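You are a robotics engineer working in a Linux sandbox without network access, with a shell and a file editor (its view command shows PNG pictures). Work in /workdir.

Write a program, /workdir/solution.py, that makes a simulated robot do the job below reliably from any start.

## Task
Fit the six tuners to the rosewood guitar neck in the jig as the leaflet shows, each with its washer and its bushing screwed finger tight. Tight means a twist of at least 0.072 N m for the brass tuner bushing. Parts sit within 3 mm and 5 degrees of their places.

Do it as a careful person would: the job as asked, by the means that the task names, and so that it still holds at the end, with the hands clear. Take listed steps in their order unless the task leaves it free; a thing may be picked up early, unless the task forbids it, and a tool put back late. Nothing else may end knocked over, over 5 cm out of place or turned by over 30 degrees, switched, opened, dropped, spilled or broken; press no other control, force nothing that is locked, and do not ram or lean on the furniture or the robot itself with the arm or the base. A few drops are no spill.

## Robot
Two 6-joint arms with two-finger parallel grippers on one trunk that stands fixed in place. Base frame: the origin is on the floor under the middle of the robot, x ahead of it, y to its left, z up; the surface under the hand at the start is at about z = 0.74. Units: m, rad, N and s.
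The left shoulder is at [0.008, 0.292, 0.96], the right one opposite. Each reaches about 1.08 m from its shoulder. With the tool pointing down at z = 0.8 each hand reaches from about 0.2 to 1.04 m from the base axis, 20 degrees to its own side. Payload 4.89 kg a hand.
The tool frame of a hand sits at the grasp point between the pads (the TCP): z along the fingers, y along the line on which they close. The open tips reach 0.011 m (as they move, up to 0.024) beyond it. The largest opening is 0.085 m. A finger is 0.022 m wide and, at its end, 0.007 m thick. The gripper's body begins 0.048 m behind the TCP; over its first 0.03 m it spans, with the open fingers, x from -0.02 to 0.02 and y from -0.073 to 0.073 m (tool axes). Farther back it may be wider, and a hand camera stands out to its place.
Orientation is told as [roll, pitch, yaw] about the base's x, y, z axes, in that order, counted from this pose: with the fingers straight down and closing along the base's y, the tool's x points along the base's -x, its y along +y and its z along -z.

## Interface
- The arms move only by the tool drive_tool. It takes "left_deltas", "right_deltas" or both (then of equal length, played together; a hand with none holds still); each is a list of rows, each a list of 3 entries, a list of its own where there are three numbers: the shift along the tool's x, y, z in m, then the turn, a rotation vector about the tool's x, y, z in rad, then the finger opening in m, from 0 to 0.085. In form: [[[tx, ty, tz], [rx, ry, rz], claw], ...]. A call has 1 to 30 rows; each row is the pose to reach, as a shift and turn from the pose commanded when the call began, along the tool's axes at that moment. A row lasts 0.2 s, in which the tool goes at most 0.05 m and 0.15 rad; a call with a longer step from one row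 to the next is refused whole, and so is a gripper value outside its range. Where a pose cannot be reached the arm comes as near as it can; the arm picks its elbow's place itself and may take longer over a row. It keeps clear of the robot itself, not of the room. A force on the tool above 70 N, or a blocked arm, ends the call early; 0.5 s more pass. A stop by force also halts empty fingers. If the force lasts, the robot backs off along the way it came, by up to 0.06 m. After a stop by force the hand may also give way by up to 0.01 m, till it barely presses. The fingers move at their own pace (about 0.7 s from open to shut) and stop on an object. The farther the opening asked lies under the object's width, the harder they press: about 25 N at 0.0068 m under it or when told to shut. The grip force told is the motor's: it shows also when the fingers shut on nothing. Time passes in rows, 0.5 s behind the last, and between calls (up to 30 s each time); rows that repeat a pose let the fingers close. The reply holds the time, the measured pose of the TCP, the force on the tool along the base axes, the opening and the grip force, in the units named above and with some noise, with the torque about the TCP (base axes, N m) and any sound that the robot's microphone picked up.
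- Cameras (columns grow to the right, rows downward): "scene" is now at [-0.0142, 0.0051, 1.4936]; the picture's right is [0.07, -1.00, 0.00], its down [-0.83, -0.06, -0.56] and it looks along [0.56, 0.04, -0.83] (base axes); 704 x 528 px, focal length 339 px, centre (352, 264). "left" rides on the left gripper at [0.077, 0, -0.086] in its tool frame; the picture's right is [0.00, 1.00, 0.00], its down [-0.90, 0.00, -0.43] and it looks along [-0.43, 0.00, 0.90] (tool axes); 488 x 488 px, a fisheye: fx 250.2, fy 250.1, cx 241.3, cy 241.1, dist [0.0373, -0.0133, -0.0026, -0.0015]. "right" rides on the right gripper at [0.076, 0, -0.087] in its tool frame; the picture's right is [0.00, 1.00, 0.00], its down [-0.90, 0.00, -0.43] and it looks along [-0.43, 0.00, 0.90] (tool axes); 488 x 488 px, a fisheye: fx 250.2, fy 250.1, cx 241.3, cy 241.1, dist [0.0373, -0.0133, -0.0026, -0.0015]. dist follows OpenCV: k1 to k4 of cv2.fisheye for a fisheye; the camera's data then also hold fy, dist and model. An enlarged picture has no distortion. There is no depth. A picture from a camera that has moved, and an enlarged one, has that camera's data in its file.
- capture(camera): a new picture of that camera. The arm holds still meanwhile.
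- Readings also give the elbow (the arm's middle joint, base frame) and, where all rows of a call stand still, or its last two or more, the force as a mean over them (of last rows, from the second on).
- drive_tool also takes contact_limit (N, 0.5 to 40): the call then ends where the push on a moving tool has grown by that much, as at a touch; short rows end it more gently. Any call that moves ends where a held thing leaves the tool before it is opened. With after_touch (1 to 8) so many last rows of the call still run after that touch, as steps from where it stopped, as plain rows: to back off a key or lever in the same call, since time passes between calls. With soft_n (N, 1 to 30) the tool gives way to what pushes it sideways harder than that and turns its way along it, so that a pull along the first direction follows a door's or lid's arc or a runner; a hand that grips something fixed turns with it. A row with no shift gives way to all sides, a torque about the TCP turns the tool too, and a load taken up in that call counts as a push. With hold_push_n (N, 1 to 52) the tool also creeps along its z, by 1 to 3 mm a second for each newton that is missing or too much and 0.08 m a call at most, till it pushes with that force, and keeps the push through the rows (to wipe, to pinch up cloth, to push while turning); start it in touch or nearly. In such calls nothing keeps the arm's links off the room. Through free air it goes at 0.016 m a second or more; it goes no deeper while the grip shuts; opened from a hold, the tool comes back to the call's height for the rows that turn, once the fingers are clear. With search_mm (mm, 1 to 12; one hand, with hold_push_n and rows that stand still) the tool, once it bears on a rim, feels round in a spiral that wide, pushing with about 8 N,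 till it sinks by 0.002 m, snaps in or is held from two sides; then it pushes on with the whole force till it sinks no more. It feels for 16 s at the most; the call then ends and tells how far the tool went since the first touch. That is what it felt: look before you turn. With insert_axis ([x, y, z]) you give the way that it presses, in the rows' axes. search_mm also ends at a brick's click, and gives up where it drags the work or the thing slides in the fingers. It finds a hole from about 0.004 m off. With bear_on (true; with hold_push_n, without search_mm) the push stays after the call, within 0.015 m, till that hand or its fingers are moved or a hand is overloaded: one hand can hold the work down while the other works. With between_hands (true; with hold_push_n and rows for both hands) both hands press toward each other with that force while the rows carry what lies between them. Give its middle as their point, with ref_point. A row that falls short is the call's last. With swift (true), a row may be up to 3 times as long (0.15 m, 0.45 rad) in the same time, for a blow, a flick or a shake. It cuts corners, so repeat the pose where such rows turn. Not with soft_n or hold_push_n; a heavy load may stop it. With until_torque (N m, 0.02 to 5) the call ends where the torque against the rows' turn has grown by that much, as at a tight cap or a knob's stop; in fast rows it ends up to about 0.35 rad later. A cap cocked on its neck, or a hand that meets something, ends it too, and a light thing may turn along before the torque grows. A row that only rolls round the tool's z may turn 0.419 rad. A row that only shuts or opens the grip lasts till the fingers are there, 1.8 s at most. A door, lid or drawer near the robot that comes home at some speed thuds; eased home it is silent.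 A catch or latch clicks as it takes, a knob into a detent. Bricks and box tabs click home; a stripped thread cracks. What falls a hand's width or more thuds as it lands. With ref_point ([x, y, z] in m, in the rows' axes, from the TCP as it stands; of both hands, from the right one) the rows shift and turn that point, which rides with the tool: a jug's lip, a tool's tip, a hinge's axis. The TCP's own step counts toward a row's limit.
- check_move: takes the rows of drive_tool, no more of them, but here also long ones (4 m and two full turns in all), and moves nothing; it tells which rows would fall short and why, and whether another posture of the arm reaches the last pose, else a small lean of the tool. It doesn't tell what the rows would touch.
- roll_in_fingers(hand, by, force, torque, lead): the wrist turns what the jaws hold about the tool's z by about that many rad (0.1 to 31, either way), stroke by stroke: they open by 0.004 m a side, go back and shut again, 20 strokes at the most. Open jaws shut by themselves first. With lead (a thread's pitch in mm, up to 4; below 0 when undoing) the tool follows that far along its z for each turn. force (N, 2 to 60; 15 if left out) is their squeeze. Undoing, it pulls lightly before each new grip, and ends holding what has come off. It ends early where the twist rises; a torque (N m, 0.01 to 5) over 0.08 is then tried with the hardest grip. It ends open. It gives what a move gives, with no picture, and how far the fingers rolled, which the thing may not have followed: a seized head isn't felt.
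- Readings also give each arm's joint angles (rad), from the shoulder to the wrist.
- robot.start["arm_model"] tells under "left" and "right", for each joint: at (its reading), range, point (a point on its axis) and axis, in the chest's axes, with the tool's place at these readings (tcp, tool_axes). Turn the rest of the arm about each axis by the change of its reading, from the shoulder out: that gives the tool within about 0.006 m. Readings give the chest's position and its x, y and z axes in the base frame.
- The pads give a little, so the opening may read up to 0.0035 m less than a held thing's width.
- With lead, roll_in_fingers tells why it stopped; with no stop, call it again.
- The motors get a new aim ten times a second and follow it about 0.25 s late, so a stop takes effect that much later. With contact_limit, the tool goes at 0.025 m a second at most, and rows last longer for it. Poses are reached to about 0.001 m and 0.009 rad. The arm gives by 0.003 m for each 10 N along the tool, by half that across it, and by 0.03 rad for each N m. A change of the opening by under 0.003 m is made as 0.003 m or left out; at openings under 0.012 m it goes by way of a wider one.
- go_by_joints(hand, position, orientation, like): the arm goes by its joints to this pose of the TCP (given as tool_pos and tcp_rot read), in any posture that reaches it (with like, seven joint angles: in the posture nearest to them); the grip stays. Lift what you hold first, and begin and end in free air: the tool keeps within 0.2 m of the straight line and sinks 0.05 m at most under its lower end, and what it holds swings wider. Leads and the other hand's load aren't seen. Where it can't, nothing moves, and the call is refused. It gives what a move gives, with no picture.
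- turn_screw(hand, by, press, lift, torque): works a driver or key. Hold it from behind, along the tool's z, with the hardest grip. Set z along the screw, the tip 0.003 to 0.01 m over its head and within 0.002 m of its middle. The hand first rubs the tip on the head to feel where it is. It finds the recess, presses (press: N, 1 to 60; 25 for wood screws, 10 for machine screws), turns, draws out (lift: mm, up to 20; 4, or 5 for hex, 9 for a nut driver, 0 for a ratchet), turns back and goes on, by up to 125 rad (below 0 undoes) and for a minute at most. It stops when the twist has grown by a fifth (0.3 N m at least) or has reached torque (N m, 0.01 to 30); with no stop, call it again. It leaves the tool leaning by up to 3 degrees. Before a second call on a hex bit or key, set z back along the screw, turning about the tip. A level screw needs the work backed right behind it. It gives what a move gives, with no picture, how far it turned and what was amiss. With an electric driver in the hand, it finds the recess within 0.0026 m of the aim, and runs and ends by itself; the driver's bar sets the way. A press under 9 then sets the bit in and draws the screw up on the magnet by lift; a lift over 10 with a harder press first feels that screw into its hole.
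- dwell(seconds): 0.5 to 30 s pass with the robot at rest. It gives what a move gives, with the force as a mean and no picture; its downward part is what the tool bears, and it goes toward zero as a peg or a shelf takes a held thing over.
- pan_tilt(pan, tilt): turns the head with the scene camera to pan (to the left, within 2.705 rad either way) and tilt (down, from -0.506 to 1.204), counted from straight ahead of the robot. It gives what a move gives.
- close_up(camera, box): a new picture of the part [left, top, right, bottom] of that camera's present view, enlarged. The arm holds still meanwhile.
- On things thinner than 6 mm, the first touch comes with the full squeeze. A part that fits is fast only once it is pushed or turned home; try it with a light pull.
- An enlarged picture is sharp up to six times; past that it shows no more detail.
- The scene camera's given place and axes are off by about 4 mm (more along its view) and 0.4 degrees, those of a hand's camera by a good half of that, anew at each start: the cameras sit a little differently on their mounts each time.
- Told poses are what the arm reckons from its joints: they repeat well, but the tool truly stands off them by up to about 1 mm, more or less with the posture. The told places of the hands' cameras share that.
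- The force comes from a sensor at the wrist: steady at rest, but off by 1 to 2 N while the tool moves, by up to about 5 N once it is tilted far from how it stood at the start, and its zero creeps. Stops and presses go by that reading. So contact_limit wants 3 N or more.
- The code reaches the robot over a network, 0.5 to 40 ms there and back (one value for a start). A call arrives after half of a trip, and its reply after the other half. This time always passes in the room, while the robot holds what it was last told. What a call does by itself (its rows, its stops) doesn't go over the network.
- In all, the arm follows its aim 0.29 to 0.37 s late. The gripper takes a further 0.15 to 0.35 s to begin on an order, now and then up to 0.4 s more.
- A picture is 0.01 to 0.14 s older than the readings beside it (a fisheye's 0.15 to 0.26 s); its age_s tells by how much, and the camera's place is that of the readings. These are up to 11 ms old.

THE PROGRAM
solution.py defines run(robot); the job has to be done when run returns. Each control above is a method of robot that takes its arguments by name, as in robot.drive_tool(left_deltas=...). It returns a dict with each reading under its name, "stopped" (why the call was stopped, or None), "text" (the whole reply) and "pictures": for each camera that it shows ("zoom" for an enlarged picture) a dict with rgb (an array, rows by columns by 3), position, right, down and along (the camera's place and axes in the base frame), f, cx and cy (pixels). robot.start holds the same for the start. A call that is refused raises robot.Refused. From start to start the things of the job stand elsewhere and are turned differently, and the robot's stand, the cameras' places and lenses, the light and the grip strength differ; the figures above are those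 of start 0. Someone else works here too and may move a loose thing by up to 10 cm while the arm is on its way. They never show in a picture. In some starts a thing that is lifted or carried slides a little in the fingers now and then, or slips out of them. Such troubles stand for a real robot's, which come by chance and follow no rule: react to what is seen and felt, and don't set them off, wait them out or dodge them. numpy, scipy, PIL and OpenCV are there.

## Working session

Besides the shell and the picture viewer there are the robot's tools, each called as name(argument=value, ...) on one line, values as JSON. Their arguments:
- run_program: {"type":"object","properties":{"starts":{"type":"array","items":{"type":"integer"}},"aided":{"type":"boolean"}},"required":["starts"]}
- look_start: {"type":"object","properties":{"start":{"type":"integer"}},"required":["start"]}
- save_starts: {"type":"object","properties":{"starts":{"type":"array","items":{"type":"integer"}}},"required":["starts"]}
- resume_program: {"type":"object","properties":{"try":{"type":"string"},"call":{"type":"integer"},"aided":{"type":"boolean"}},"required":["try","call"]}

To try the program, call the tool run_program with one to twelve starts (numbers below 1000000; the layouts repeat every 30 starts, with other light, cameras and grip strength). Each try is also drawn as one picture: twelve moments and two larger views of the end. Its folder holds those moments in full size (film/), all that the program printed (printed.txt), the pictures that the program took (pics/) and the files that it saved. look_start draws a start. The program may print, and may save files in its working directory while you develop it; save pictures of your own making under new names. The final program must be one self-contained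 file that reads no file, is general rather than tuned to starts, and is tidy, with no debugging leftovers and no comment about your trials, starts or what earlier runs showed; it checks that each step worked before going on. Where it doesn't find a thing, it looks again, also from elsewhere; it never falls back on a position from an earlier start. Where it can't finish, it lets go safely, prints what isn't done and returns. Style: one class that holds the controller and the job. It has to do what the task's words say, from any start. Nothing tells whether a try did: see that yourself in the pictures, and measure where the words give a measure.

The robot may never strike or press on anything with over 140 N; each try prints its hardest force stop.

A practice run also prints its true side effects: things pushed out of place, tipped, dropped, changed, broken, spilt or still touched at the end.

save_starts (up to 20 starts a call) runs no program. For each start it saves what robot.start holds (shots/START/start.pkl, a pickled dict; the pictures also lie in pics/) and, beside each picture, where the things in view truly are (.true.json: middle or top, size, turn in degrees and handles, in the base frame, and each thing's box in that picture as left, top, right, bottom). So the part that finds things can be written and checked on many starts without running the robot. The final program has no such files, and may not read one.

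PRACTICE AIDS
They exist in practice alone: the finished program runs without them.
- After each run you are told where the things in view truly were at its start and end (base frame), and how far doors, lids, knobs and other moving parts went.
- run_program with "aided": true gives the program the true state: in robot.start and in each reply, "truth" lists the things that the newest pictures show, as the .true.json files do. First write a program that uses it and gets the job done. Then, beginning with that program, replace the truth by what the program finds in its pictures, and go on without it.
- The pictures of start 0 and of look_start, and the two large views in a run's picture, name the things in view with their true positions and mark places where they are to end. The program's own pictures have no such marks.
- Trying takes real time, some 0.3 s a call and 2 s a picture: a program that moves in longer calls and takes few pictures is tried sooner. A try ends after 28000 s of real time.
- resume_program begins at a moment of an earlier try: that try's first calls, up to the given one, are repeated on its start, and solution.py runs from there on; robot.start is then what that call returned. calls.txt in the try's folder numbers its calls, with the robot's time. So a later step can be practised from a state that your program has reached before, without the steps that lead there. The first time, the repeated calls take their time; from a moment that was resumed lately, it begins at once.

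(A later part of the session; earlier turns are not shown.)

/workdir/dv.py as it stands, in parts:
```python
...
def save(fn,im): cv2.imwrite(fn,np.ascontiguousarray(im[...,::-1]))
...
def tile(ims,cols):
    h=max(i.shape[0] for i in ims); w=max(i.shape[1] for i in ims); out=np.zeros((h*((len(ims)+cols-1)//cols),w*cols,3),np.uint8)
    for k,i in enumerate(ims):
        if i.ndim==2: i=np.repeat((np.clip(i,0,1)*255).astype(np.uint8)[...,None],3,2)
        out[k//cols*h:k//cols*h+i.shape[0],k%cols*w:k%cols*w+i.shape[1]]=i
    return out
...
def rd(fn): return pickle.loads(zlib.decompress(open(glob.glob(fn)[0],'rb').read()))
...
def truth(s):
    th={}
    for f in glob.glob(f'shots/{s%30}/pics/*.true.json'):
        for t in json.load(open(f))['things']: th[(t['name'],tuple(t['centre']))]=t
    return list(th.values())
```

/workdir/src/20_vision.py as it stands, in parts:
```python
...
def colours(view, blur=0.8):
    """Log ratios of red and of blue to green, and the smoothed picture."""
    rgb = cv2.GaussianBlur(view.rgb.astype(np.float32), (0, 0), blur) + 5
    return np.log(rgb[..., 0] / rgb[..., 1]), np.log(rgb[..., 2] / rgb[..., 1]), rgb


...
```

run_program(starts=[1,2,3,4,8,9,10,11,13,17,20,21], aided=true)

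```text
start 1: the program ran to its end; ended at 689 s after 542 calls; force stops 0; side effects: none; picture: runs/028_start1/film.png
truly, at the start (base frame, m): rosewood guitar neck middle [0.514, -0.071, 0.783], turned -90.0 degrees; bass side tuner middle [0.418, 0.326, 0.768], turned 113.0 degrees; tuner washer middle [0.294, -0.05, 0.758], turned -90.0 degrees; bass side tuner middle [0.357, 0.279, 0.768], turned 32.0 degrees; tuner washer middle [0.294, -0.094, 0.758], turned -90.0 degrees; bass side tuner middle [0.281, 0.263, 0.768], turned -88.0 degrees; tuner washer middle [0.294, -0.138, 0.758], turned -90.0 degrees; treble side tuner middle [0.233, 0.393, 0.768], turned 92.0 degrees; tuner washer middle [0.294, -0.182, 0.758], turned -90.0 degrees; treble side tuner middle [0.252, 0.343, 0.768], turned 70.0 degrees; tuner washer middle [0.294, -0.226, 0.758], turned -90.0 degrees; treble side tuner middle [0.493, 0.375, 0.768], turned -178.0 degrees; tuner washer middle [0.294, -0.27, 0.758], turned -90.0 degrees; brass tuner bushing middle [0.251, 0.123, 0.755], turned -130.0 degrees; brass tuner bushing middle [0.274, 0.16, 0.755], turned -83.0 degrees; brass tuner bushing middle [0.258, 0.084, 0.755], turned -80.0 degrees
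truly, at the end (base frame, m): rosewood guitar neck middle [0.388, -0.071, 0.792], turned -90.0 degrees; bass side tuner middle [0.351, 0.108, 0.792], turned -90.0 degrees; tuner washer middle [0.41, 0.112, 0.799], turned -91.0 degrees; bass side tuner middle [0.351, 0.152, 0.792], turned -90.0 degrees; tuner washer middle [0.362, 0.2, 0.799], turned -90.0 degrees; bass side tuner middle [0.35, 0.195, 0.792], turned -90.0 degrees; tuner washer middle [0.363, 0.156, 0.799], turned -90.0 degrees; treble side tuner middle [0.423, 0.152, 0.792], turned -89.0 degrees; tuner washer middle [0.362, 0.112, 0.799], turned -90.0 degrees; treble side tuner middle [0.423, 0.108, 0.792], turned -89.0 degrees; tuner washer middle [0.294, -0.226, 0.758], turned -90.0 degrees; treble side tuner middle [0.423, 0.196, 0.792], turned -89.0 degrees; tuner washer middle [0.294, -0.27, 0.758], turned -90.0 degrees; brass tuner bushing middle [0.251, 0.123, 0.755], turned -131.0 degrees; brass tuner bushing middle [0.274, 0.16, 0.755], turned -85.0 degrees; brass tuner bushing middle [0.258, 0.084, 0.755], turned -82.0 degrees
trouble [216] fit_tuner (4,) the left arm was stopped on its way
trouble [441] fit_washer (2,) the washer has moved
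trouble [499] fit_washer (4,) the washer has moved
trouble [512] fit_washer (4,) the washer has moved
trouble [523] fit_washer (4,) the washer has moved
trouble [539] fit_washer (4,) the washer has moved
Stopped because the washer has moved. Not done: washer 5, washer 6, bushing 1, tightening bushing 1, bushing 2, tightening bushing 2, bushing 3, tightening bushing 3, bushing 4, tightening bushing 4, bushing 5, tightening bushing 5, bushing 6, tightening bushing 6.

start 2: the program ran to its end; ended at 1283 s after 853 calls; force stops 0; side effects: none; picture: runs/028_start2/film.png
truly, at the start (base frame, m): rosewood guitar neck middle [0.814, -0.021, 0.783], turned -90.0 degrees; bass side tuner middle [0.533, 0.289, 0.768], turned 145.0 degrees; tuner washer middle [0.594, 0.0, 0.758], turned -90.0 degrees; bass side tuner middle [0.545, 0.434, 0.768], turned -46.0 degrees; tuner washer middle [0.594, -0.044, 0.758], turned -90.0 degrees; bass side tuner middle [0.609, 0.319, 0.768], turned 29.0 degrees; tuner washer middle [0.594, -0.088, 0.758], turned -90.0 degrees; treble side tuner middle [0.674, 0.443, 0.768], turned 81.0 degrees; tuner washer middle [0.594, -0.132, 0.758], turned -90.0 degrees; treble side tuner middle [0.83, 0.33, 0.768], turned 37.0 degrees; tuner washer middle [0.594, -0.176, 0.758], turned -90.0 degrees; treble side tuner middle [0.828, 0.429, 0.768], turned -158.0 degrees; tuner washer middle [0.594, -0.22, 0.758], turned -90.0 degrees; brass tuner bushing middle [0.611, 0.266, 0.755], turned -32.0 degrees; brass tuner bushing middle [0.522, 0.137, 0.755], turned -157.0 degrees; brass tuner bushing middle [0.53, 0.048, 0.755], turned -9.0 degrees
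truly, at the end (base frame, m): rosewood guitar neck middle [0.687, -0.021, 0.792], turned -90.0 degrees; bass side tuner middle [0.651, 0.158, 0.792], turned -93.0 degrees; tuner washer middle [0.711, 0.249, 0.799], turned -90.0 degrees; bass side tuner middle [0.651, 0.202, 0.792], turned -90.0 degrees; tuner washer middle [0.663, 0.161, 0.799], turned -98.0 degrees; bass side tuner middle [0.651, 0.246, 0.792], turned -90.0 degrees; tuner washer middle [0.711, 0.162, 0.799], turned -90.0 degrees; treble side tuner middle [0.724, 0.158, 0.792], turned -90.0 degrees; tuner washer middle [0.711, 0.205, 0.799], turned -90.0 degrees; treble side tuner middle [0.724, 0.246, 0.792], turned -90.0 degrees; tuner washer middle [0.663, 0.249, 0.799], turned -90.0 degrees; treble side tuner middle [0.724, 0.202, 0.792], turned -90.0 degrees; tuner washer middle [0.664, 0.205, 0.799], turned -89.0 degrees; brass tuner bushing middle [0.711, 0.205, 0.801], turned 92.0 degrees; brass tuner bushing middle [0.664, 0.205, 0.801], turned 82.0 degrees; brass tuner bushing middle [0.663, 0.161, 0.798], turned -55.0 degrees
trouble [621] set_bushing (3,) the bushing has moved
All six tuners are fitted, each with its washer and its bushing tight.

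start 3: the program ran to its end; ended at 1263 s after 850 calls; force stops 0; side effects: none; picture: runs/028_start3/film.png
truly, at the start (base frame, m): rosewood guitar neck middle [0.564, -0.021, 0.783], turned -90.0 degrees; bass side tuner middle [0.352, 0.414, 0.768], turned -166.0 degrees; tuner washer middle [0.344, 0.0, 0.758], turned -90.0 degrees; bass side tuner middle [0.575, 0.328, 0.768], turned 110.0 degrees; tuner washer middle [0.344, -0.044, 0.758], turned -90.0 degrees; bass side tuner middle [0.285, 0.373, 0.768], turned -25.0 degrees; tuner washer middle [0.344, -0.088, 0.758], turned -90.0 degrees; treble side tuner middle [0.497, 0.389, 0.768], turned -140.0 degrees; tuner washer middle [0.344, -0.132, 0.758], turned -90.0 degrees; treble side tuner middle [0.343, 0.309, 0.768], turned 140.0 degrees; tuner washer middle [0.344, -0.176, 0.758], turned -90.0 degrees; treble side tuner middle [0.412, 0.341, 0.768], turned -164.0 degrees; tuner washer middle [0.344, -0.22, 0.758], turned -90.0 degrees; brass tuner bushing middle [0.281, -0.092, 0.755], turned 125.0 degrees; brass tuner bushing middle [0.292, 0.196, 0.755], turned 119.0 degrees; brass tuner bushing middle [0.297, 0.073, 0.755], turned 42.0 degrees
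truly, at the end (base frame, m): rosewood guitar neck middle [0.437, -0.021, 0.792], turned -90.0 degrees; bass side tuner middle [0.401, 0.202, 0.792], turned -90.0 degrees; tuner washer middle [0.461, 0.205, 0.799], turned -90.0 degrees; bass side tuner middle [0.401, 0.246, 0.792], turned -90.0 degrees; tuner washer middle [0.412, 0.205, 0.799], turned -90.0 degrees; bass side tuner middle [0.4, 0.158, 0.792], turned -93.0 degrees; tuner washer middle [0.413, 0.161, 0.799], turned -96.0 degrees; treble side tuner middle [0.473, 0.246, 0.792], turned -90.0 degrees; tuner washer middle [0.461, 0.161, 0.799], turned -90.0 degrees; treble side tuner middle [0.473, 0.158, 0.792], turned -90.0 degrees; tuner washer middle [0.413, 0.25, 0.799], turned -90.0 degrees; treble side tuner middle [0.474, 0.202, 0.792], turned -90.0 degrees; tuner washer middle [0.461, 0.25, 0.799], turned -90.0 degrees; brass tuner bushing middle [0.413, 0.161, 0.798], turned -72.0 degrees; brass tuner bushing middle [0.461, 0.161, 0.801], turned 82.0 degrees; brass tuner bushing middle [0.413, 0.25, 0.806], turned 87.0 degrees
trouble [58] fit_tuner (0,) the bass tuner has moved
All six tuners are fitted, each with its washer and its bushing tight.

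start 4: the program ran to its end; ended at 315 s after 300 calls; force stops 0; side effects: none; picture: runs/028_start4/film.png
truly, at the start (base frame, m): rosewood guitar neck middle [0.514, -0.071, 0.783], turned -90.0 degrees; bass side tuner middle [0.525, 0.294, 0.768], turned -8.0 degrees; tuner washer middle [0.294, -0.05, 0.758], turned -90.0 degrees; bass side tuner middle [0.387, 0.394, 0.768], turned 177.0 degrees; tuner washer middle [0.294, -0.094, 0.758], turned -90.0 degrees; bass side tuner middle [0.289, 0.253, 0.768], turned 160.0 degrees; tuner washer middle [0.294, -0.138, 0.758], turned -90.0 degrees; treble side tuner middle [0.435, 0.386, 0.768], turned -90.0 degrees; tuner washer middle [0.294, -0.182, 0.758], turned -90.0 degrees; treble side tuner middle [0.421, 0.31, 0.768], turned -23.0 degrees; tuner washer middle [0.294, -0.226, 0.758], turned -90.0 degrees; treble side tuner middle [0.237, 0.373, 0.768], turned 106.0 degrees; tuner washer middle [0.294, -0.27, 0.758], turned -90.0 degrees; brass tuner bushing middle [0.206, -0.185, 0.747], turned 172.0 degrees; brass tuner bushing middle [0.235, -0.016, 0.755], turned -97.0 degrees; brass tuner bushing middle [0.254, 0.025, 0.755], turned 26.0 degrees
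truly, at the end (base frame, m): rosewood guitar neck middle [0.514, -0.071, 0.783], turned -90.0 degrees; bass side tuner middle [0.35, 0.152, 0.792], turned -90.0 degrees; tuner washer middle [0.294, -0.05, 0.758], turned -90.0 degrees; bass side tuner middle [0.387, 0.394, 0.768], turned 177.0 degrees; tuner washer middle [0.294, -0.094, 0.758], turned -90.0 degrees; bass side tuner middle [0.35, 0.108, 0.792], turned -90.0 degrees; tuner washer middle [0.294, -0.138, 0.758], turned -90.0 degrees; treble side tuner middle [0.435, 0.386, 0.768], turned -90.0 degrees; tuner washer middle [0.294, -0.182, 0.758], turned -90.0 degrees; treble side tuner middle [0.421, 0.31, 0.768], turned -23.0 degrees; tuner washer middle [0.294, -0.226, 0.758], turned -90.0 degrees; treble side tuner middle [0.237, 0.373, 0.768], turned 106.0 degrees; tuner washer middle [0.294, -0.27, 0.758], turned -90.0 degrees; brass tuner bushing middle [0.206, -0.185, 0.747], turned 172.0 degrees; brass tuner bushing middle [0.235, -0.016, 0.755], turned -99.0 degrees; brass tuner bushing middle [0.254, 0.025, 0.755], turned 26.0 degrees
trouble [177] fit_tuner (2,) no loose bass tuner is to be seen
trouble [217] fit_tuner (2,) no loose bass tuner is to be seen
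trouble [257] fit_tuner (2,) no loose bass tuner is to be seen
trouble [297] fit_tuner (2,) no loose bass tuner is to be seen
Stopped because no loose bass tuner is to be seen. Not done: tuner 3, tuner 4, tuner 5, tuner 6, lowering the neck, checking the neck, washer 1, washer 2, washer 3, washer 4, washer 5, washer 6, bushing 1, tightening bushing 1, bushing 2, tightening bushing 2, bushing 3, tightening bushing 3, bushing 4, tightening bushing 4, bushing 5, tightening bushing 5, bushing 6, tightening bushing 6.

start 8: the program ran to its end; ended at 1376 s after 924 calls; force stops 0; side effects: none; picture: runs/028_start8/film.png
truly, at the start (base frame, m): rosewood guitar neck middle [0.514, -0.021, 0.783], turned -90.0 degrees; bass side tuner middle [0.413, 0.319, 0.768], turned 160.0 degrees; tuner washer middle [0.294, 0.0, 0.758], turned -90.0 degrees; bass side tuner middle [0.441, 0.377, 0.768], turned 66.0 degrees; tuner washer middle [0.294, -0.044, 0.758], turned -90.0 degrees; bass side tuner middle [0.243, 0.368, 0.768], turned -156.0 degrees; tuner washer middle [0.294, -0.088, 0.758], turned -90.0 degrees; treble side tuner middle [0.28, 0.297, 0.768], turned -159.0 degrees; tuner washer middle [0.294, -0.132, 0.758], turned -90.0 degrees; treble side tuner middle [0.518, 0.352, 0.768], turned 33.0 degrees; tuner washer middle [0.294, -0.176, 0.758], turned -90.0 degrees; treble side tuner middle [0.327, 0.389, 0.768], turned 178.0 degrees; tuner washer middle [0.294, -0.22, 0.758], turned -90.0 degrees; brass tuner bushing middle [0.281, 0.138, 0.755], turned -110.0 degrees; brass tuner bushing middle [0.239, -0.058, 0.755], turned -155.0 degrees; brass tuner bushing middle [0.249, -0.088, 0.756], turned -90.0 degrees
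truly, at the end (base frame, m): rosewood guitar neck middle [0.388, -0.021, 0.792], turned -90.0 degrees; bass side tuner middle [0.351, 0.245, 0.792], turned -90.0 degrees; tuner washer middle [0.364, 0.249, 0.799], turned -90.0 degrees; bass side tuner middle [0.351, 0.201, 0.792], turned -90.0 degrees; tuner washer middle [0.363, 0.161, 0.799], turned -100.0 degrees; bass side tuner middle [0.351, 0.158, 0.792], turned -93.0 degrees; tuner washer middle [0.364, 0.205, 0.799], turned -91.0 degrees; treble side tuner middle [0.424, 0.157, 0.792], turned -90.0 degrees; tuner washer middle [0.411, 0.161, 0.799], turned -90.0 degrees; treble side tuner middle [0.424, 0.245, 0.792], turned -90.0 degrees; tuner washer middle [0.412, 0.205, 0.799], turned -90.0 degrees; treble side tuner middle [0.424, 0.202, 0.792], turned -90.0 degrees; tuner washer middle [0.412, 0.249, 0.799], turned -90.0 degrees; brass tuner bushing middle [0.363, 0.161, 0.798], turned -56.0 degrees; brass tuner bushing middle [0.364, 0.249, 0.806], turned 91.0 degrees; brass tuner bushing middle [0.383, 0.355, 0.755], turned -77.0 degrees
trouble [521] set_bushing (0,) something is in the way of the upright bushing
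trouble [531] set_bushing (0,) something is in the way of the bushing
trouble [541] set_bushing (0,) something is in the way of the bushing
trouble [775] set_bushing (3,) the left arm was stopped on its way
trouble [808] set_bushing (3,) something is in the way of the upright bushing
trouble [896] set_bushing (3,) the left arm was stopped on its way
trouble [921] set_bushing (3,) something is in the way of the upright bushing
Stopped because something is in the way of the upright bushing. Not done: bushing 4, tightening bushing 4, bushing 5, tightening bushing 5, bushing 6, tightening bushing 6.

start 9: the program ran to its end; ended at 368 s after 314 calls; force stops 0; side effects: none; picture: runs/028_start9/film.png
truly, at the start (base frame, m): rosewood guitar neck middle [0.514, -0.071, 0.783], turned -90.0 degrees; bass side tuner middle [0.525, 0.289, 0.768], turned -26.0 degrees; tuner washer middle [0.294, -0.05, 0.758], turned -90.0 degrees; bass side tuner middle [0.48, 0.354, 0.768], turned -74.0 degrees; tuner washer middle [0.294, -0.094, 0.758], turned -90.0 degrees; bass side tuner middle [0.346, 0.387, 0.768], turned 27.0 degrees; tuner washer middle [0.294, -0.138, 0.758], turned -90.0 degrees; treble side tuner middle [0.417, 0.333, 0.768], turned 88.0 degrees; tuner washer middle [0.294, -0.182, 0.758], turned -90.0 degrees; treble side tuner middle [0.251, 0.287, 0.768], turned 107.0 degrees; tuner washer middle [0.294, -0.226, 0.758], turned -90.0 degrees; treble side tuner middle [0.274, 0.232, 0.768], turned -71.0 degrees; tuner washer middle [0.294, -0.27, 0.758], turned -90.0 degrees; brass tuner bushing middle [0.258, 0.068, 0.755], turned -58.0 degrees; brass tuner bushing middle [0.231, 0.145, 0.755], turned 42.0 degrees;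 brass tuner bushing middle [0.247, 0.021, 0.755], turned -81.0 degrees
truly, at the end (base frame, m): rosewood guitar neck middle [0.514, -0.071, 0.783], turned -90.0 degrees; bass side tuner middle [0.351, 0.151, 0.792], turned -90.0 degrees; tuner washer middle [0.294, -0.05, 0.758], turned -90.0 degrees; bass side tuner middle [0.351, 0.196, 0.792], turned -90.0 degrees; tuner washer middle [0.294, -0.094, 0.758], turned -90.0 degrees; bass side tuner middle [0.351, 0.108, 0.792], turned -90.0 degrees; tuner washer middle [0.294, -0.138, 0.758], turned -90.0 degrees; treble side tuner middle [0.417, 0.333, 0.768], turned 88.0 degrees; tuner washer middle [0.294, -0.182, 0.758], turned -90.0 degrees; treble side tuner middle [0.423, 0.152, 0.792], turned -90.0 degrees; tuner washer middle [0.294, -0.226, 0.758], turned -90.0 degrees; treble side tuner middle [0.423, 0.108, 0.792], turned -90.0 degrees; tuner washer middle [0.294, -0.27, 0.758], turned -90.0 degrees; brass tuner bushing middle [0.258, 0.068, 0.755], turned -58.0 degrees; brass tuner bushing middle [0.231, 0.145, 0.755], turned 42.0 degrees; brass tuner bushing middle [0.247, 0.021, 0.755], turned -81.0 degrees
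trouble [267] fit_tuner (5,) no loose treble tuner is to be seen
trouble [282] fit_tuner (5,) no loose treble tuner is to be seen
trouble [297] fit_tuner (5,) no loose treble tuner is to be seen
trouble [312] fit_tuner (5,) no loose treble tuner is to be seen
Stopped because no loose treble tuner is to be seen. Not done: tuner 6, lowering the neck, checking the neck, washer 1, washer 2, washer 3, washer 4, washer 5, washer 6, bushing 1, tightening bushing 1, bushing 2, tightening bushing 2, bushing 3, tightening bushing 3, bushing 4, tightening bushing 4, bushing 5, tightening bushing 5, bushing 6, tightening bushing 6.

start 10: the program ran to its end; ended at 400 s after 343 calls; force stops 0; side effects: none; picture: runs/028_start10/film.png
truly, at the start (base frame, m): rosewood guitar neck middle [0.564, -0.071, 0.783], turned -90.0 degrees; bass side tuner middle [0.304, 0.248, 0.768], turned 69.0 degrees; tuner washer middle [0.344, -0.05, 0.758], turned -90.0 degrees; bass side tuner middle [0.309, 0.376, 0.768], turned 63.0 degrees; tuner washer middle [0.344, -0.094, 0.758], turned -90.0 degrees; bass side tuner middle [0.566, 0.338, 0.768], turned 141.0 degrees; tuner washer middle [0.344, -0.138, 0.758], turned -90.0 degrees; treble side tuner middle [0.489, 0.282, 0.768], turned 90.0 degrees; tuner washer middle [0.344, -0.182, 0.758], turned -90.0 degrees; treble side tuner middle [0.303, 0.307, 0.768], turned 130.0 degrees; tuner washer middle [0.344, -0.226, 0.758], turned -90.0 degrees; treble side tuner middle [0.39, 0.394, 0.768], turned 117.0 degrees; tuner washer middle [0.344, -0.27, 0.758], turned -90.0 degrees; brass tuner bushing middle [0.369, 0.209, 0.755], turned 141.0 degrees; brass tuner bushing middle [0.315, -0.165, 0.755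], turned 175.0 degrees; brass tuner bushing middle [0.305, -0.004, 0.755], turned -92.0 degrees
truly, at the end (base frame, m): rosewood guitar neck middle [0.564, -0.071, 0.783], turned -90.0 degrees; bass side tuner middle [0.4, 0.152, 0.792], turned -90.0 degrees; tuner washer middle [0.344, -0.05, 0.758], turned -90.0 degrees; bass side tuner middle [0.4, 0.108, 0.792], turned -90.0 degrees; tuner washer middle [0.344, -0.094, 0.758], turned -90.0 degrees; bass side tuner middle [0.4, 0.196, 0.792], turned -90.0 degrees; tuner washer middle [0.344, -0.138, 0.758], turned -90.0 degrees; treble side tuner middle [0.473, 0.195, 0.792], turned -90.0 degrees; tuner washer middle [0.344, -0.182, 0.758], turned -90.0 degrees; treble side tuner middle [0.473, 0.152, 0.792], turned -90.0 degrees; tuner washer middle [0.344, -0.226, 0.758], turned -90.0 degrees; treble side tuner middle [0.473, 0.108, 0.792], turned -90.0 degrees; tuner washer middle [0.344, -0.27, 0.758], turned -90.0 degrees; brass tuner bushing middle [0.369, 0.209, 0.755], turned 142.0 degrees; brass tuner bushing middle [0.315, -0.165, 0.755], turned 176.0 degrees; brass tuner bushing middle [0.305, -0.004, 0.755], turned -92.0 degrees
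trouble [280] fit_tuner (5,) no loose treble tuner is to be seen
trouble [313] fit_tuner (5,) the treble tuner does not sit in its pocket
trouble [320] fit_tuner (5,) the treble tuner has moved
trouble [341] fit_tuner (5,) no loose treble tuner is to be seen
Stopped because no loose treble tuner is to be seen. Not done: tuner 6, lowering the neck, checking the neck, washer 1, washer 2, washer 3, washer 4, washer 5, washer 6, bushing 1, tightening bushing 1, bushing 2, tightening bushing 2, bushing 3, tightening bushing 3, bushing 4, tightening bushing 4, bushing 5, tightening bushing 5, bushing 6, tightening bushing 6.

start 11: the program ran to its end; ended at 287 s after 257 calls; force stops 0; side effects: none; picture: runs/028_start11/film.png
truly, at the start (base frame, m): rosewood guitar neck middle [0.514, -0.021, 0.783], turned -90.0 degrees; bass side tuner middle [0.319, 0.436, 0.768], turned -90.0 degrees; tuner washer middle [0.294, 0.0, 0.758], turned -90.0 degrees; bass side tuner middle [0.243, 0.276, 0.768], turned -17.0 degrees; tuner washer middle [0.294, -0.044, 0.758], turned -90.0 degrees; bass side tuner middle [0.417, 0.448, 0.768], turned 111.0 degrees; tuner washer middle [0.294, -0.088, 0.758], turned -90.0 degrees; treble side tuner middle [0.51, 0.337, 0.768], turned -61.0 degrees; tuner washer middle [0.294, -0.132, 0.758], turned -90.0 degrees; treble side tuner middle [0.247, 0.448, 0.768], turned 31.0 degrees; tuner washer middle [0.294, -0.176, 0.758], turned -90.0 degrees; treble side tuner middle [0.412, 0.352, 0.768], turned -70.0 degrees; tuner washer middle [0.294, -0.22, 0.758], turned -90.0 degrees; brass tuner bushing middle [0.301, 0.255, 0.755], turned -168.0 degrees; brass tuner bushing middle [0.237, 0.11, 0.755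], turned 152.0 degrees; brass tuner bushing middle [0.268, 0.144, 0.755], turned -96.0 degrees
truly, at the end (base frame, m): rosewood guitar neck middle [0.514, -0.021, 0.783], turned -90.0 degrees; bass side tuner middle [0.351, 0.158, 0.792], turned -90.0 degrees; tuner washer middle [0.294, 0.0, 0.758], turned -90.0 degrees; bass side tuner middle [0.192, 0.299, 0.751], turned 169.0 degrees; tuner washer middle [0.294, -0.044, 0.758], turned -90.0 degrees; bass side tuner middle [0.351, 0.202, 0.792], turned -90.0 degrees; tuner washer middle [0.294, -0.088, 0.758], turned -90.0 degrees; treble side tuner middle [0.51, 0.337, 0.768], turned -61.0 degrees; tuner washer middle [0.294, -0.132, 0.758], turned -90.0 degrees; treble side tuner middle [0.247, 0.448, 0.768], turned 31.0 degrees; tuner washer middle [0.294, -0.176, 0.758], turned -90.0 degrees; treble side tuner middle [0.412, 0.352, 0.768], turned -70.0 degrees; tuner washer middle [0.294, -0.22, 0.758], turned -90.0 degrees; brass tuner bushing middle [0.301, 0.255, 0.755], turned -168.0 degrees; brass tuner bushing middle [0.237, 0.11, 0.755], turned 152.0 degrees; brass tuner bushing middle [0.268, 0.144, 0.755], turned -96.0 degrees
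trouble [59] fit_tuner (0,) the left arm was stopped on its way
trouble [70] fit_tuner (0,) the bass tuner has moved
trouble [186] fit_tuner (2,) no loose bass tuner is to be seen
trouble [209] fit_tuner (2,) no loose bass tuner is to be seen
trouble [232] fit_tuner (2,) no loose bass tuner is to be seen
trouble [255] fit_tuner (2,) no loose bass tuner is to be seen
Stopped because no loose bass tuner is to be seen. Not done: tuner 3, tuner 4, tuner 5, tuner 6, lowering the neck, checking the neck, washer 1, washer 2, washer 3, washer 4, washer 5, washer 6, bushing 1, tightening bushing 1, bushing 2, tightening bushing 2, bushing 3, tightening bushing 3, bushing 4, tightening bushing 4, bushing 5, tightening bushing 5, bushing 6, tightening bushing 6.

start 13: the program ran to its end; ended at 1391 s after 936 calls; force stops 0; side effects: none; picture: runs/028_start13/film.png
truly, at the start (base frame, m): rosewood guitar neck middle [0.564, -0.021, 0.783], turned -90.0 degrees; bass side tuner middle [0.301, 0.366, 0.768], turned -81.0 degrees; tuner washer middle [0.344, 0.0, 0.758], turned -90.0 degrees; bass side tuner middle [0.567, 0.327, 0.768], turned -17.0 degrees; tuner washer middle [0.344, -0.044, 0.758], turned -90.0 degrees; bass side tuner middle [0.31, 0.437, 0.768], turned 83.0 degrees; tuner washer middle [0.344, -0.088, 0.758], turned -90.0 degrees; treble side tuner middle [0.554, 0.448, 0.768], turned -19.0 degrees; tuner washer middle [0.344, -0.132, 0.758], turned -90.0 degrees; treble side tuner middle [0.395, 0.386, 0.768], turned -106.0 degrees; tuner washer middle [0.344, -0.176, 0.758], turned -90.0 degrees; treble side tuner middle [0.301, 0.304, 0.768], turned 82.0 degrees; tuner washer middle [0.344, -0.22, 0.758], turned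 -90.0 degrees; brass tuner bushing middle [0.262, -0.074, 0.746], turned -93.0 degrees; brass tuner bushing middle [0.281, -0.02, 0.755], turned -82.0 degrees; brass tuner bushing middle [0.303, 0.102, 0.755], turned 112.0 degrees
truly, at the end (base frame, m): rosewood guitar neck middle [0.437, -0.021, 0.792], turned -90.0 degrees; bass side tuner middle [0.4, 0.201, 0.792], turned -90.0 degrees; tuner washer middle [0.461, 0.205, 0.799], turned -90.0 degrees; bass side tuner middle [0.4, 0.245, 0.792], turned -90.0 degrees; tuner washer middle [0.413, 0.161, 0.799], turned -92.0 degrees; bass side tuner middle [0.401, 0.158, 0.792], turned -93.0 degrees; tuner washer middle [0.413, 0.205, 0.799], turned -90.0 degrees; treble side tuner middle [0.473, 0.246, 0.792], turned -90.0 degrees; tuner washer middle [0.413, 0.249, 0.799], turned -90.0 degrees; treble side tuner middle [0.473, 0.158, 0.792], turned -90.0 degrees; tuner washer middle [0.461, 0.161, 0.799], turned -90.0 degrees; treble side tuner middle [0.474, 0.202, 0.792], turned -90.0 degrees; tuner washer middle [0.46, 0.249, 0.799], turned -91.0 degrees; brass tuner bushing middle [0.413, 0.161, 0.798], turned -64.0 degrees; brass tuner bushing middle [0.461, 0.161, 0.801], turned 83.0 degrees; brass tuner bushing middle [0.461, 0.205, 0.801], turned 91.0 degrees
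trouble [181] fit_tuner (2,) the bass tuner has moved
trouble [319] fit_tuner (5,) the treble tuner does not sit in its pocket
All six tuners are fitted, each with its washer and its bushing tight.

start 17: the program ran to its end; ended at 1333 s after 881 calls; force stops 0; side effects: none; picture: runs/028_start17/film.png
truly, at the start (base frame, m): rosewood guitar neck middle [0.614, -0.021, 0.783], turned -90.0 degrees; bass side tuner middle [0.373, 0.354, 0.768], turned 63.0 degrees; tuner washer middle [0.394, 0.0, 0.758], turned -90.0 degrees; bass side tuner middle [0.337, 0.3, 0.768], turned 52.0 degrees; tuner washer middle [0.394, -0.044, 0.758], turned -90.0 degrees; bass side tuner middle [0.467, 0.344, 0.768], turned -5.0 degrees; tuner washer middle [0.394, -0.088, 0.758], turned -90.0 degrees; treble side tuner middle [0.535, 0.436, 0.768], turned -90.0 degrees; tuner washer middle [0.394, -0.132, 0.758], turned -90.0 degrees; treble side tuner middle [0.47, 0.44, 0.768], turned -28.0 degrees; tuner washer middle [0.394, -0.176, 0.758], turned -90.0 degrees; treble side tuner middle [0.594, 0.373, 0.768], turned 129.0 degrees; tuner washer middle [0.394, -0.22, 0.758], turned -90.0 degrees; brass tuner bushing middle [0.357, 0.195, 0.755], turned 129.0 degrees; brass tuner bushing middle [0.393, 0.098, 0.755], turned 31.0 degrees; brass tuner bushing middle [0.311, 0.146, 0.746], turned 172.0 degrees
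truly, at the end (base frame, m): rosewood guitar neck middle [0.487, -0.021, 0.792], turned -90.0 degrees; bass side tuner middle [0.45, 0.158, 0.792], turned -93.0 degrees; tuner washer middle [0.462, 0.25, 0.799], turned -90.0 degrees; bass side tuner middle [0.451, 0.202, 0.792], turned -90.0 degrees; tuner washer middle [0.463, 0.206, 0.799], turned -93.0 degrees; bass side tuner middle [0.451, 0.245, 0.792], turned -90.0 degrees; tuner washer middle [0.463, 0.161, 0.799], turned -92.0 degrees; treble side tuner middle [0.524, 0.157, 0.792], turned -90.0 degrees; tuner washer middle [0.511, 0.249, 0.799], turned -90.0 degrees; treble side tuner middle [0.524, 0.245, 0.792], turned -90.0 degrees; tuner washer middle [0.511, 0.161, 0.799], turned -88.0 degrees; treble side tuner middle [0.524, 0.201, 0.792], turned -90.0 degrees; tuner washer middle [0.512, 0.206, 0.799], turned -90.0 degrees; brass tuner bushing middle [0.463, 0.249, 0.807], turned 122.0 degrees; brass tuner bushing middle [0.463, 0.205, 0.806], turned 90.0 degrees; brass tuner bushing middle [0.511, 0.161, 0.801], turned -152.0 degrees
trouble [177] fit_tuner (4,) the treble tuner has moved
trouble [816] set_bushing (5,) the left arm was stopped on its way
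All six tuners are fitted, each with its washer and its bushing tight.

start 20: the program ran to its end; ended at 1330 s after 884 calls; force stops 0; side effects: none; picture: runs/028_start20/film.png
truly, at the start (base frame, m): rosewood guitar neck middle [0.514, -0.021, 0.783], turned -90.0 degrees; bass side tuner middle [0.515, 0.382, 0.768], turned 14.0 degrees; tuner washer middle [0.294, 0.0, 0.758], turned -90.0 degrees; bass side tuner middle [0.278, 0.407, 0.768], turned 140.0 degrees; tuner washer middle [0.294, -0.044, 0.758], turned -90.0 degrees; bass side tuner middle [0.254, 0.345, 0.768], turned 97.0 degrees; tuner washer middle [0.294, -0.088, 0.758], turned -90.0 degrees; treble side tuner middle [0.379, 0.375, 0.768], turned 144.0 degrees; tuner washer middle [0.294, -0.132, 0.758], turned -90.0 degrees; treble side tuner middle [0.366, 0.446, 0.768], turned -30.0 degrees; tuner washer middle [0.294, -0.176, 0.758], turned -90.0 degrees; treble side tuner middle [0.313, 0.339, 0.768], turned 32.0 degrees; tuner washer middle [0.294, -0.22, 0.758], turned -90.0 degrees; brass tuner bushing middle [0.215, -0.046, 0.745], turned 173.0 degrees; brass tuner bushing middle [0.206, -0.109, 0.746], turned 151.0 degrees; brass tuner bushing middle [0.273, -0.287, 0.755], turned -4.0 degrees
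truly, at the end (base frame, m): rosewood guitar neck middle [0.387, -0.021, 0.792], turned -90.0 degrees; bass side tuner middle [0.35, 0.246, 0.792], turned -90.0 degrees; tuner washer middle [0.411, 0.25, 0.799], turned -90.0 degrees; bass side tuner middle [0.35, 0.202, 0.792], turned -90.0 degrees; tuner washer middle [0.363, 0.206, 0.799], turned -90.0 degrees; bass side tuner middle [0.35, 0.158, 0.792], turned -93.0 degrees; tuner washer middle [0.363, 0.161, 0.799], turned -88.0 degrees; treble side tuner middle [0.423, 0.246, 0.792], turned -90.0 degrees; tuner washer middle [0.363, 0.25, 0.799], turned -90.0 degrees; treble side tuner middle [0.424, 0.202, 0.792], turned -90.0 degrees; tuner washer middle [0.411, 0.161, 0.799], turned -90.0 degrees; treble side tuner middle [0.424, 0.158, 0.792], turned -90.0 degrees; tuner washer middle [0.411, 0.206, 0.799], turned -90.0 degrees; brass tuner bushing middle [0.411, 0.25, 0.806], turned 90.0 degrees; tuner jig middle [0.387, -0.017, 0.769], turned -90.0 degrees; green parts board middle [0.392, 0.04, 0.757], turned -90.0 degrees
trouble [61] fit_tuner (0,) the left arm was stopped on its way
All six tuners are fitted, each with its washer and its bushing tight.

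start 21: the program ran to its end; ended at 576 s after 463 calls; force stops 0; side effects: none; picture: runs/028_start21/film.png
truly, at the start (base frame, m): rosewood guitar neck middle [0.914, -0.021, 0.783], turned -90.0 degrees; bass side tuner middle [0.9, 0.365, 0.768], turned -179.0 degrees; tuner washer middle [0.694, 0.0, 0.758], turned -90.0 degrees; bass side tuner middle [0.758, 0.371, 0.768], turned 155.0 degrees; tuner washer middle [0.694, -0.044, 0.758], turned -90.0 degrees; bass side tuner middle [0.713, 0.304, 0.768], turned -2.0 degrees; tuner washer middle [0.694, -0.088, 0.758], turned -90.0 degrees; treble side tuner middle [0.7, 0.435, 0.768], turned 136.0 degrees; tuner washer middle [0.694, -0.132, 0.758], turned -90.0 degrees; treble side tuner middle [0.843, 0.362, 0.768], turned -134.0 degrees; tuner washer middle [0.694, -0.176, 0.758], turned -90.0 degrees; treble side tuner middle [0.841, 0.31, 0.768], turned 89.0 degrees; tuner washer middle [0.694, -0.22, 0.758], turned -90.0 degrees; brass tuner bushing middle [0.63, -0.112, 0.755], turned 157.0 degrees; brass tuner bushing middle [0.682, 0.135, 0.755], turned -134.0 degrees; brass tuner bushing middle [0.608, 0.14, 0.746], turned -94.0 degrees
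truly, at the end (base frame, m): rosewood guitar neck middle [0.787, -0.021, 0.792], turned -90.0 degrees; bass side tuner middle [0.751, 0.246, 0.792], turned -90.0 degrees; tuner washer middle [0.812, 0.205, 0.799], turned -90.0 degrees; bass side tuner middle [0.751, 0.158, 0.792], turned -90.0 degrees; tuner washer middle [0.811, 0.162, 0.799], turned -90.0 degrees; bass side tuner middle [0.751, 0.202, 0.792], turned -90.0 degrees; tuner washer middle [0.763, 0.162, 0.799], turned -90.0 degrees; treble side tuner middle [0.824, 0.157, 0.792], turned -91.0 degrees; tuner washer middle [0.764, 0.206, 0.799], turned -91.0 degrees; treble side tuner middle [0.824, 0.202, 0.792], turned -90.0 degrees; tuner washer middle [0.764, 0.25, 0.799], turned -90.0 degrees; treble side tuner middle [0.824, 0.245, 0.792], turned -91.0 degrees; tuner washer middle [0.718, 0.042, 0.75], turned -138.0 degrees; brass tuner bushing middle [0.63, -0.112, 0.755], turned 158.0 degrees; brass tuner bushing middle [0.682, 0.135, 0.755], turned -139.0 degrees; brass tuner bushing middle [0.608, 0.14, 0.746], turned -94.0 degrees
trouble [349] fit_washer (3,) the left arm was stopped on its way
trouble [411] fit_washer (5,) the washer has moved
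trouble [427] fit_washer (5,) the fingers do not hold the part
trouble [442] fit_washer (5,) something is in the way of the washer
trouble [458] fit_washer (5,) the fingers do not hold the part
Stopped because the fingers do not hold the part. Not done: washer 6, bushing 1, tightening bushing 1, bushing 2, tightening bushing 2, bushing 3, tightening bushing 3, bushing 4, tightening bushing 4, bushing 5, tightening bushing 5, bushing 6, tightening bushing 6.
```

```bash
cd /workdir; for d in runs/028_*; do echo $d first $(ls -tr --time-style=+%T -l $d/dbg 2>/dev/null | sed -n 2p | awk '{print $6}') last $(ls -t --time-style=+%T -l $d/dbg 2>/dev/null | sed -n 2p | awk '{print $6}') calls $(wc -l < $d/calls.txt); done
```

```text
runs/028_start1 first 15:08:39 last 15:26:20 calls 542
runs/028_start10 first 15:08:00 last 15:18:33 calls 343
runs/028_start11 first 15:07:57 last 15:16:07 calls 257
runs/028_start13 first 15:08:01 last 15:47:13 calls 936
runs/028_start17 first 15:08:45 last 15:44:39 calls 881
runs/028_start2 first 15:08:01 last 15:45:21 calls 853
runs/028_start20 first 15:07:23 last 15:45:16 calls 884
runs/028_start21 first 15:08:45 last 15:25:33 calls 463
runs/028_start3 first 15:08:43 last 15:44:51 calls 850
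runs/028_start4 first 15:07:23 last 15:16:02 calls 300
runs/028_start8 first 15:07:23 last 15:45:34 calls 924
runs/028_start9 first 15:07:23 last 15:17:33 calls 314
```

```bash
cd /workdir && cat > ev.sh <<'EOF'
#!/bin/bash
# ev.sh run start from to [width]: events only, each with the number of the last call
f=$(ls -d runs/$(printf %03d $1)_start$2 runs/$(printf %03d $1)_start$2_* 2>/dev/null | head -1)/trace.txt
awk -v a=$3 -v b=$4 '/^[0-9]+ [0-9.]+ /{n=$1} n>=a&&n<=b&&/^(>>|==|   fit|Trace)/{print n, $0}' $f | sed -E 's/np\.float64\(([^)]*)\)/\1/g; s/ +/ /g; s/([0-9]\.[0-9]{2})[0-9]{3,}/\1/g; s/ tuner//g' | cut -c1-${5:-160}
EOF
chmod +x ev.sh; ./ev.sh 28 4 137 177 220; echo; ./ev.sh 28 9 250 267 220; echo;  ./ev.sh 28 10 255 343 220
```

```text
141 >> seen [('treble', [0.247, 0.375, 0.749], 0.71), ('treble', [0.423, 0.39, 0.749], 0.61), ('treble', [0.415, 0.301, 0.749], 0.58), ('bass', [0.387, 0.383, 0.749], 0.58), ('treble', [0.221, 0.372, 0.749], 0.5)]
149 >> seen [('treble', [0.247, 0.375, 0.749], 0.71), ('treble', [0.221, 0.372, 0.749], 0.5), ('bass', [0.387, 0.383, 0.749], 0.57), ('bass', [0.416, 0.301, 0.749], 0.55)]
162 >> seen [('treble', [0.247, 0.375, 0.749], 0.71), ('treble', [0.221, 0.372, 0.749], 0.5), ('treble', [0.385, 0.412, 0.749], 0.53)]
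165 >> seen [('treble', [0.247, 0.375, 0.749], 0.71), ('treble', [0.221, 0.372, 0.749], 0.5), ('bass', [0.386, 0.383, 0.749], 0.57), ('treble', [0.423, 0.387, 0.749], 0.51)]
173 >> seen [('treble', [0.247, 0.375, 0.749], 0.71), ('treble', [0.221, 0.372, 0.749], 0.5), ('treble', [0.423, 0.387, 0.749], 0.51), ('bass', [0.177, 0.116, 0.749], 0.58), ('treble', [0.137, -0.002, 0.749], 0.54)]
177 >> TROUBLE no loose bass is to be seen

255 >> seen [('bass', [0.427, 0.33, 0.749], 0.62), ('bass', [0.52, 0.275, 0.749], 0.54), ('bass', [0.401, 0.336, 0.749], 0.56), ('bass', [0.18, 0.201, 0.749], 0.52)]
258 >> seen [('bass', [0.18, 0.201, 0.749], 0.52), ('bass', [0.427, 0.33, 0.749], 0.63)]
261 >> seen [('bass', [0.18, 0.201, 0.749], 0.52), ('bass', [0.427, 0.33, 0.749], 0.63)]
264 >> seen [('bass', [0.18, 0.201, 0.749], 0.52), ('bass', [0.427, 0.33, 0.749], 0.63)]
267 >> seen [('bass', [0.427, 0.33, 0.749], 0.63), ('bass', [0.177, 0.116, 0.749], 0.58), ('bass', [0.175, 0.09, 0.749], 0.51)]
267 >> TROUBLE no loose treble is to be seen
267 == checkpoint 267 ('fit_tuner', (5,))

256 >> seen [('bass', [0.499, 0.281, 0.749], 0.63), ('treble', [0.474, 0.283, 0.749], 0.54), ('bass', [0.213, 0.301, 0.749], 0.5)]
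262 >> seen [('bass', [0.213, 0.301, 0.749], 0.5), ('bass', [0.499, 0.282, 0.749], 0.63)]
265 >> seen [('bass', [0.213, 0.301, 0.749], 0.5), ('bass', [0.499, 0.282, 0.749], 0.63), ('treble', [0.227, 0.414, 0.749], 0.63)]
273 >> seen [('bass', [0.213, 0.301, 0.749], 0.5), ('bass', [0.499, 0.282, 0.749], 0.63)]
276 >> seen [('bass', [0.213, 0.301, 0.749], 0.5), ('bass', [0.499, 0.282, 0.749], 0.63), ('treble', [0.222, 0.205, 0.749], 0.5)]
280 >> TROUBLE no loose treble is to be seen
281 == checkpoint 281 ('fit_tuner', (5,))
284 >> seen [('bass', [0.213, 0.301, 0.749], 0.5), ('bass', [0.499, 0.282, 0.749], 0.63), ('treble', [0.475, 0.284, 0.749], 0.54)]
287 fit 0287_38 [ 0.49 -0.23 0. 0. -0. 0.99] [0.78]
291 fit 0291_39 [ -0.07 0.2 0.57 -0. -0. -11.79] [0.7 0.95]
291 >> fits [('treble', 0.6, 0.7)]
291 fit 0291_40 [-0.39 0.04 0. -0. 0. 5.51] [0.98]
291 fit 0291_41 [-0. 0. 0. -0. 0. 0.03] [0.98]
301 fit 0301_42 [ 0.01 -0.93 0.01 0.98 -2.96 -189.52] [0.73]
301 >> held [-0.6162 -0.9092 29.4113] 0.72
306 >> depth [ 0.4334 -0.2079 -1.6859]
313 fit 0313_43 [ 1.12 -0.19 -1.69 0. 0. -7.6 ] [0.67 0.56]
313 >> seated [ 1.1204 -0.1884 -1.689 ] -0.43 0.56
313 >> TROUBLE the treble does not sit in its pocket
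313 == checkpoint 313 ('fit_tuner', (5,))
316 fit 0316_44 [ 0.33 -0.63 0. 0. -0. 60.07] [0.58]
320 >> fits []
320 >> TROUBLE the treble has moved
321 == checkpoint 321 ('fit_tuner', (5,))
324 >> seen [('bass', [0.213, 0.301, 0.749], 0.5)]
327 >> seen [('bass', [0.213, 0.301, 0.749], 0.5), ('treble', [0.228, 0.414, 0.749], 0.63)]
335 >> seen [('bass', [0.213, 0.301, 0.749], 0.5)]
338 >> seen [('bass', [0.213, 0.301, 0.749], 0.5)]
341 >> seen [('bass', [0.213, 0.301, 0.749], 0.5)]
341 >> TROUBLE no loose treble is to be seen
343 == checkpoint 343 end
```

```bash
cd /workdir && cat dv.py; python3 - <<'EOF'
from dv import *
ims=[]
for s,c in ((4,141),(4,149),(4,165),(9,255),(9,258),(10,256),(10,287),(10,301)):
    v=rd(f'runs/028_start{s}/dbg/{c:04d}.view'); g=np.ascontiguousarray(v.rgb); cv2.putText(g,f'{s}/{c}',(4,14),0,.5,(255,255,0),1); ims.append(cv2.resize(g,None,fx=.75,fy=.75,interpolation=cv2.INTER_AREA))
save('v/a.png',tile(ims,4))
EOF
```

```text
import pickle,glob,json,sys,os
for _f in sorted(glob.glob('/workdir/src/[0-4]*.py')): exec(open(_f).read())
np.set_printoptions(precision=4,suppress=True,linewidth=170)
def load(run,s='*'): return pickle.load(open(glob.glob(f'runs/{run:03d}_start{s}/log.pkl')[0],'rb'))
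def save(fn,im): cv2.imwrite(fn,np.ascontiguousarray(im[...,::-1]))
def draw(view,parts,hiding=[],k=1,im=None,col=(255,0,255)):
    if im is None: im=cv2.resize(view.rgb,None,fx=k,fy=k,interpolation=cv2.INTER_CUBIC)
    a,b,s,n=outline(view,parts,hiding,3); uv=project(view,np.vstack(parts)); P=uv[a]+(uv[b]-uv[a])*s[:,None]
    for p in (P+.5)*k-.5:
        x,y=int(round(p[0])),int(round(p[1]))
        if 0<=x<im.shape[1] and 0<=y<im.shape[0]: im[y:y+(k>1)+1,x:x+(k>1)+1]=col
    return im
def tile(ims,cols):
    h=max(i.shape[0] for i in ims); w=max(i.shape[1] for i in ims); out=np.zeros((h*((len(ims)+cols-1)//cols),w*cols,3),np.uint8)
    for k,i in enumerate(ims):
        if i.ndim==2: i=np.repeat((np.clip(i,0,1)*255).astype(np.uint8)[...,None],3,2)
        out[k//cols*h:k//cols*h+i.shape[0],k%cols*w:k%cols*w+i.shape[1]]=i
    return out
import zlib
def rd(fn): return pickle.loads(zlib.decompress(open(glob.glob(fn)[0],'rb').read()))
def view(run,s,call): return rd(f'runs/{run:03d}_start{s}*/dbg/{call:04d}.view')
def truth(s):
    th={}
    for f in glob.glob(f'shots/{s%30}/pics/*.true.json'):
        for t in json.load(open(f))['things']: th[(t['name'],tuple(t['centre']))]=t
    return list(th.values())
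```

View /workdir/v/a.png

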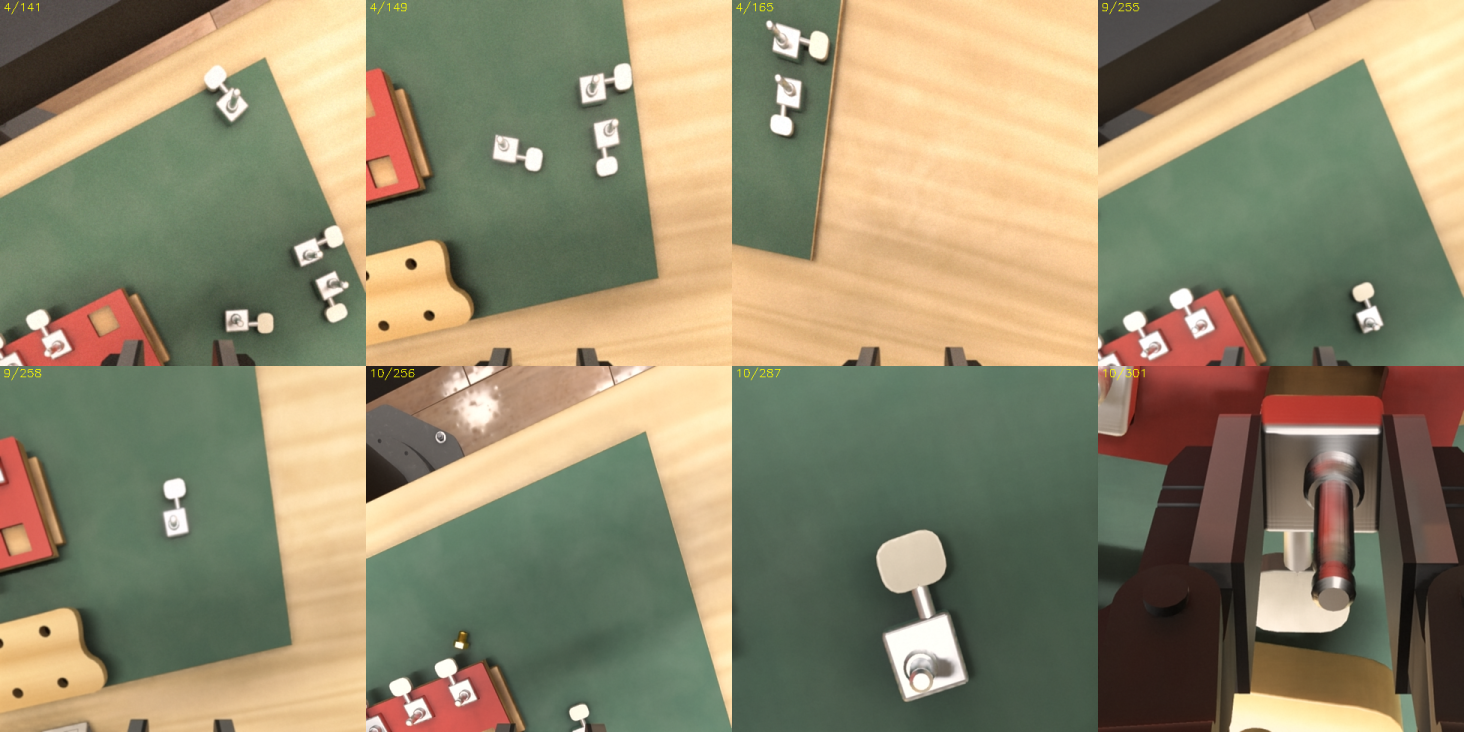

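```bash
cd /workdir && cat > t.py <<'EOF'
from dv import *
def lr(c): c=c+5.; return np.round([np.log(c[0]/c[1]),np.log(c[2]/c[1]),c[1]],2).tolist()
for s in (1,2,3,4,8,9,10,11,13,17,20,21):
    d=f'runs/028_start{s}/dbg'
    T=[t for t in truth(s) if 'side tuner' in t['name']]
    vs=[rd(f) for f in sorted(glob.glob(d+'/00[0-7]*.view'))]
    keys,bodies,mats,tabs=[],[],[],[]
    for v in vs[:2]+vs[9:]:
        H=v.rgb.shape[0]
        for t in T:
            yaw=np.radians(t['yaw']); side=1 if 'bass' in t['name'] else -1
        im=cv2.GaussianBlur(v.rgb.astype(np.float32),(0,0),1)
        red,blue,rgb=colours(v,1.2)
        g=(red<-.1)&(blue<0.1)&(rgb[...,1]>40)
        w=(red>.05)&(blue<-.15)&(rgb[...,1]>120)&(red<.4)
        if g.mean()>.1: mats.append(np.median(im[g],0))
        if w.mean()>.1: tabs.append(np.median(im[w],0))
    print(s,'mat',lr(np.median(mats,0)),'sd',np.round(np.std([lr(m) for m in mats],0),2),'table',lr(np.median(tabs,0)) if tabs else '', T[0] if s==1 else '')
EOF
python3 t.py
```

```text
1 mat [-0.25, -0.15000000596046448, 114.76000213623047] sd [ 0.02  0.   11.91] table [0.1599999964237213, -0.2800000011920929, 193.61000061035156] {'name': 'bass side tuner', 'centre': [0.418, 0.326, 0.768], 'size': [0.023, 0.043, 0.038], 'yaw': 113.0, 'tilt': 0, 'foot_top_z': [0.749, 0.787], 'box': [409, 145, 428, 170]}
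2 mat [-0.20999999344348907, -0.20999999344348907, 100.37000274658203] sd [ 0.02  0.01 17.07] table [0.20000000298023224, -0.33000001311302185, 169.8800048828125] 
3 mat [-0.23999999463558197, -0.1899999976158142, 115.06999969482422] sd [ 0.01  0.   20.71] table [0.20000000298023224, -0.3199999928474426, 187.52999877929688] 
4 mat [-0.1599999964237213, -0.23000000417232513, 111.95999908447266] sd [ 0.01  0.   18.63] table [0.23999999463558197, -0.3199999928474426, 173.0399932861328] 
8 mat [-0.20000000298023224, -0.20000000298023224, 111.29000091552734] sd [ 0.02  0.01 15.86] table [0.17000000178813934, -0.2800000011920929, 191.3000030517578] 
9 mat [-0.18000000715255737, -0.1899999976158142, 91.58999633789062] sd [ 0.01  0.   19.27] table [0.17000000178813934, -0.25999999046325684, 184.88999938964844] 
10 mat [-0.2199999988079071, -0.17000000178813934, 109.12999725341797] sd [ 0.01  0.01 11.72] table [0.15000000596046448, -0.25999999046325684, 198.35000610351562] 
11 mat [-0.20000000298023224, -0.20000000298023224, 118.54000091552734] sd [ 0.01  0.01 14.12] table [0.17000000178813934, -0.27000001072883606, 199.49000549316406] 
13 mat [-0.23000000417232513, -0.17000000178813934, 93.19000244140625] sd [0.01 0.01 6.69] table [0.1599999964237213, -0.27000001072883606, 169.14999389648438] 
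17 mat [-0.17000000178813934, -0.23000000417232513, 111.33999633789062] sd [ 0.02  0.01 16.79] table [0.2199999988079071, -0.3400000035762787, 184.00999450683594] 
20 mat [-0.1899999976158142, -0.2199999988079071, 127.33000183105469] sd [ 0.01  0.01 20.35] table [0.15000000596046448, -0.30000001192092896, 216.11000061035156] 
21 mat [-0.25, -0.1599999964237213, 88.01000213623047] sd [ 0.01  0.01 10.82] table [0.15000000596046448, -0.25999999046325684, 176.85000610351562] 
```

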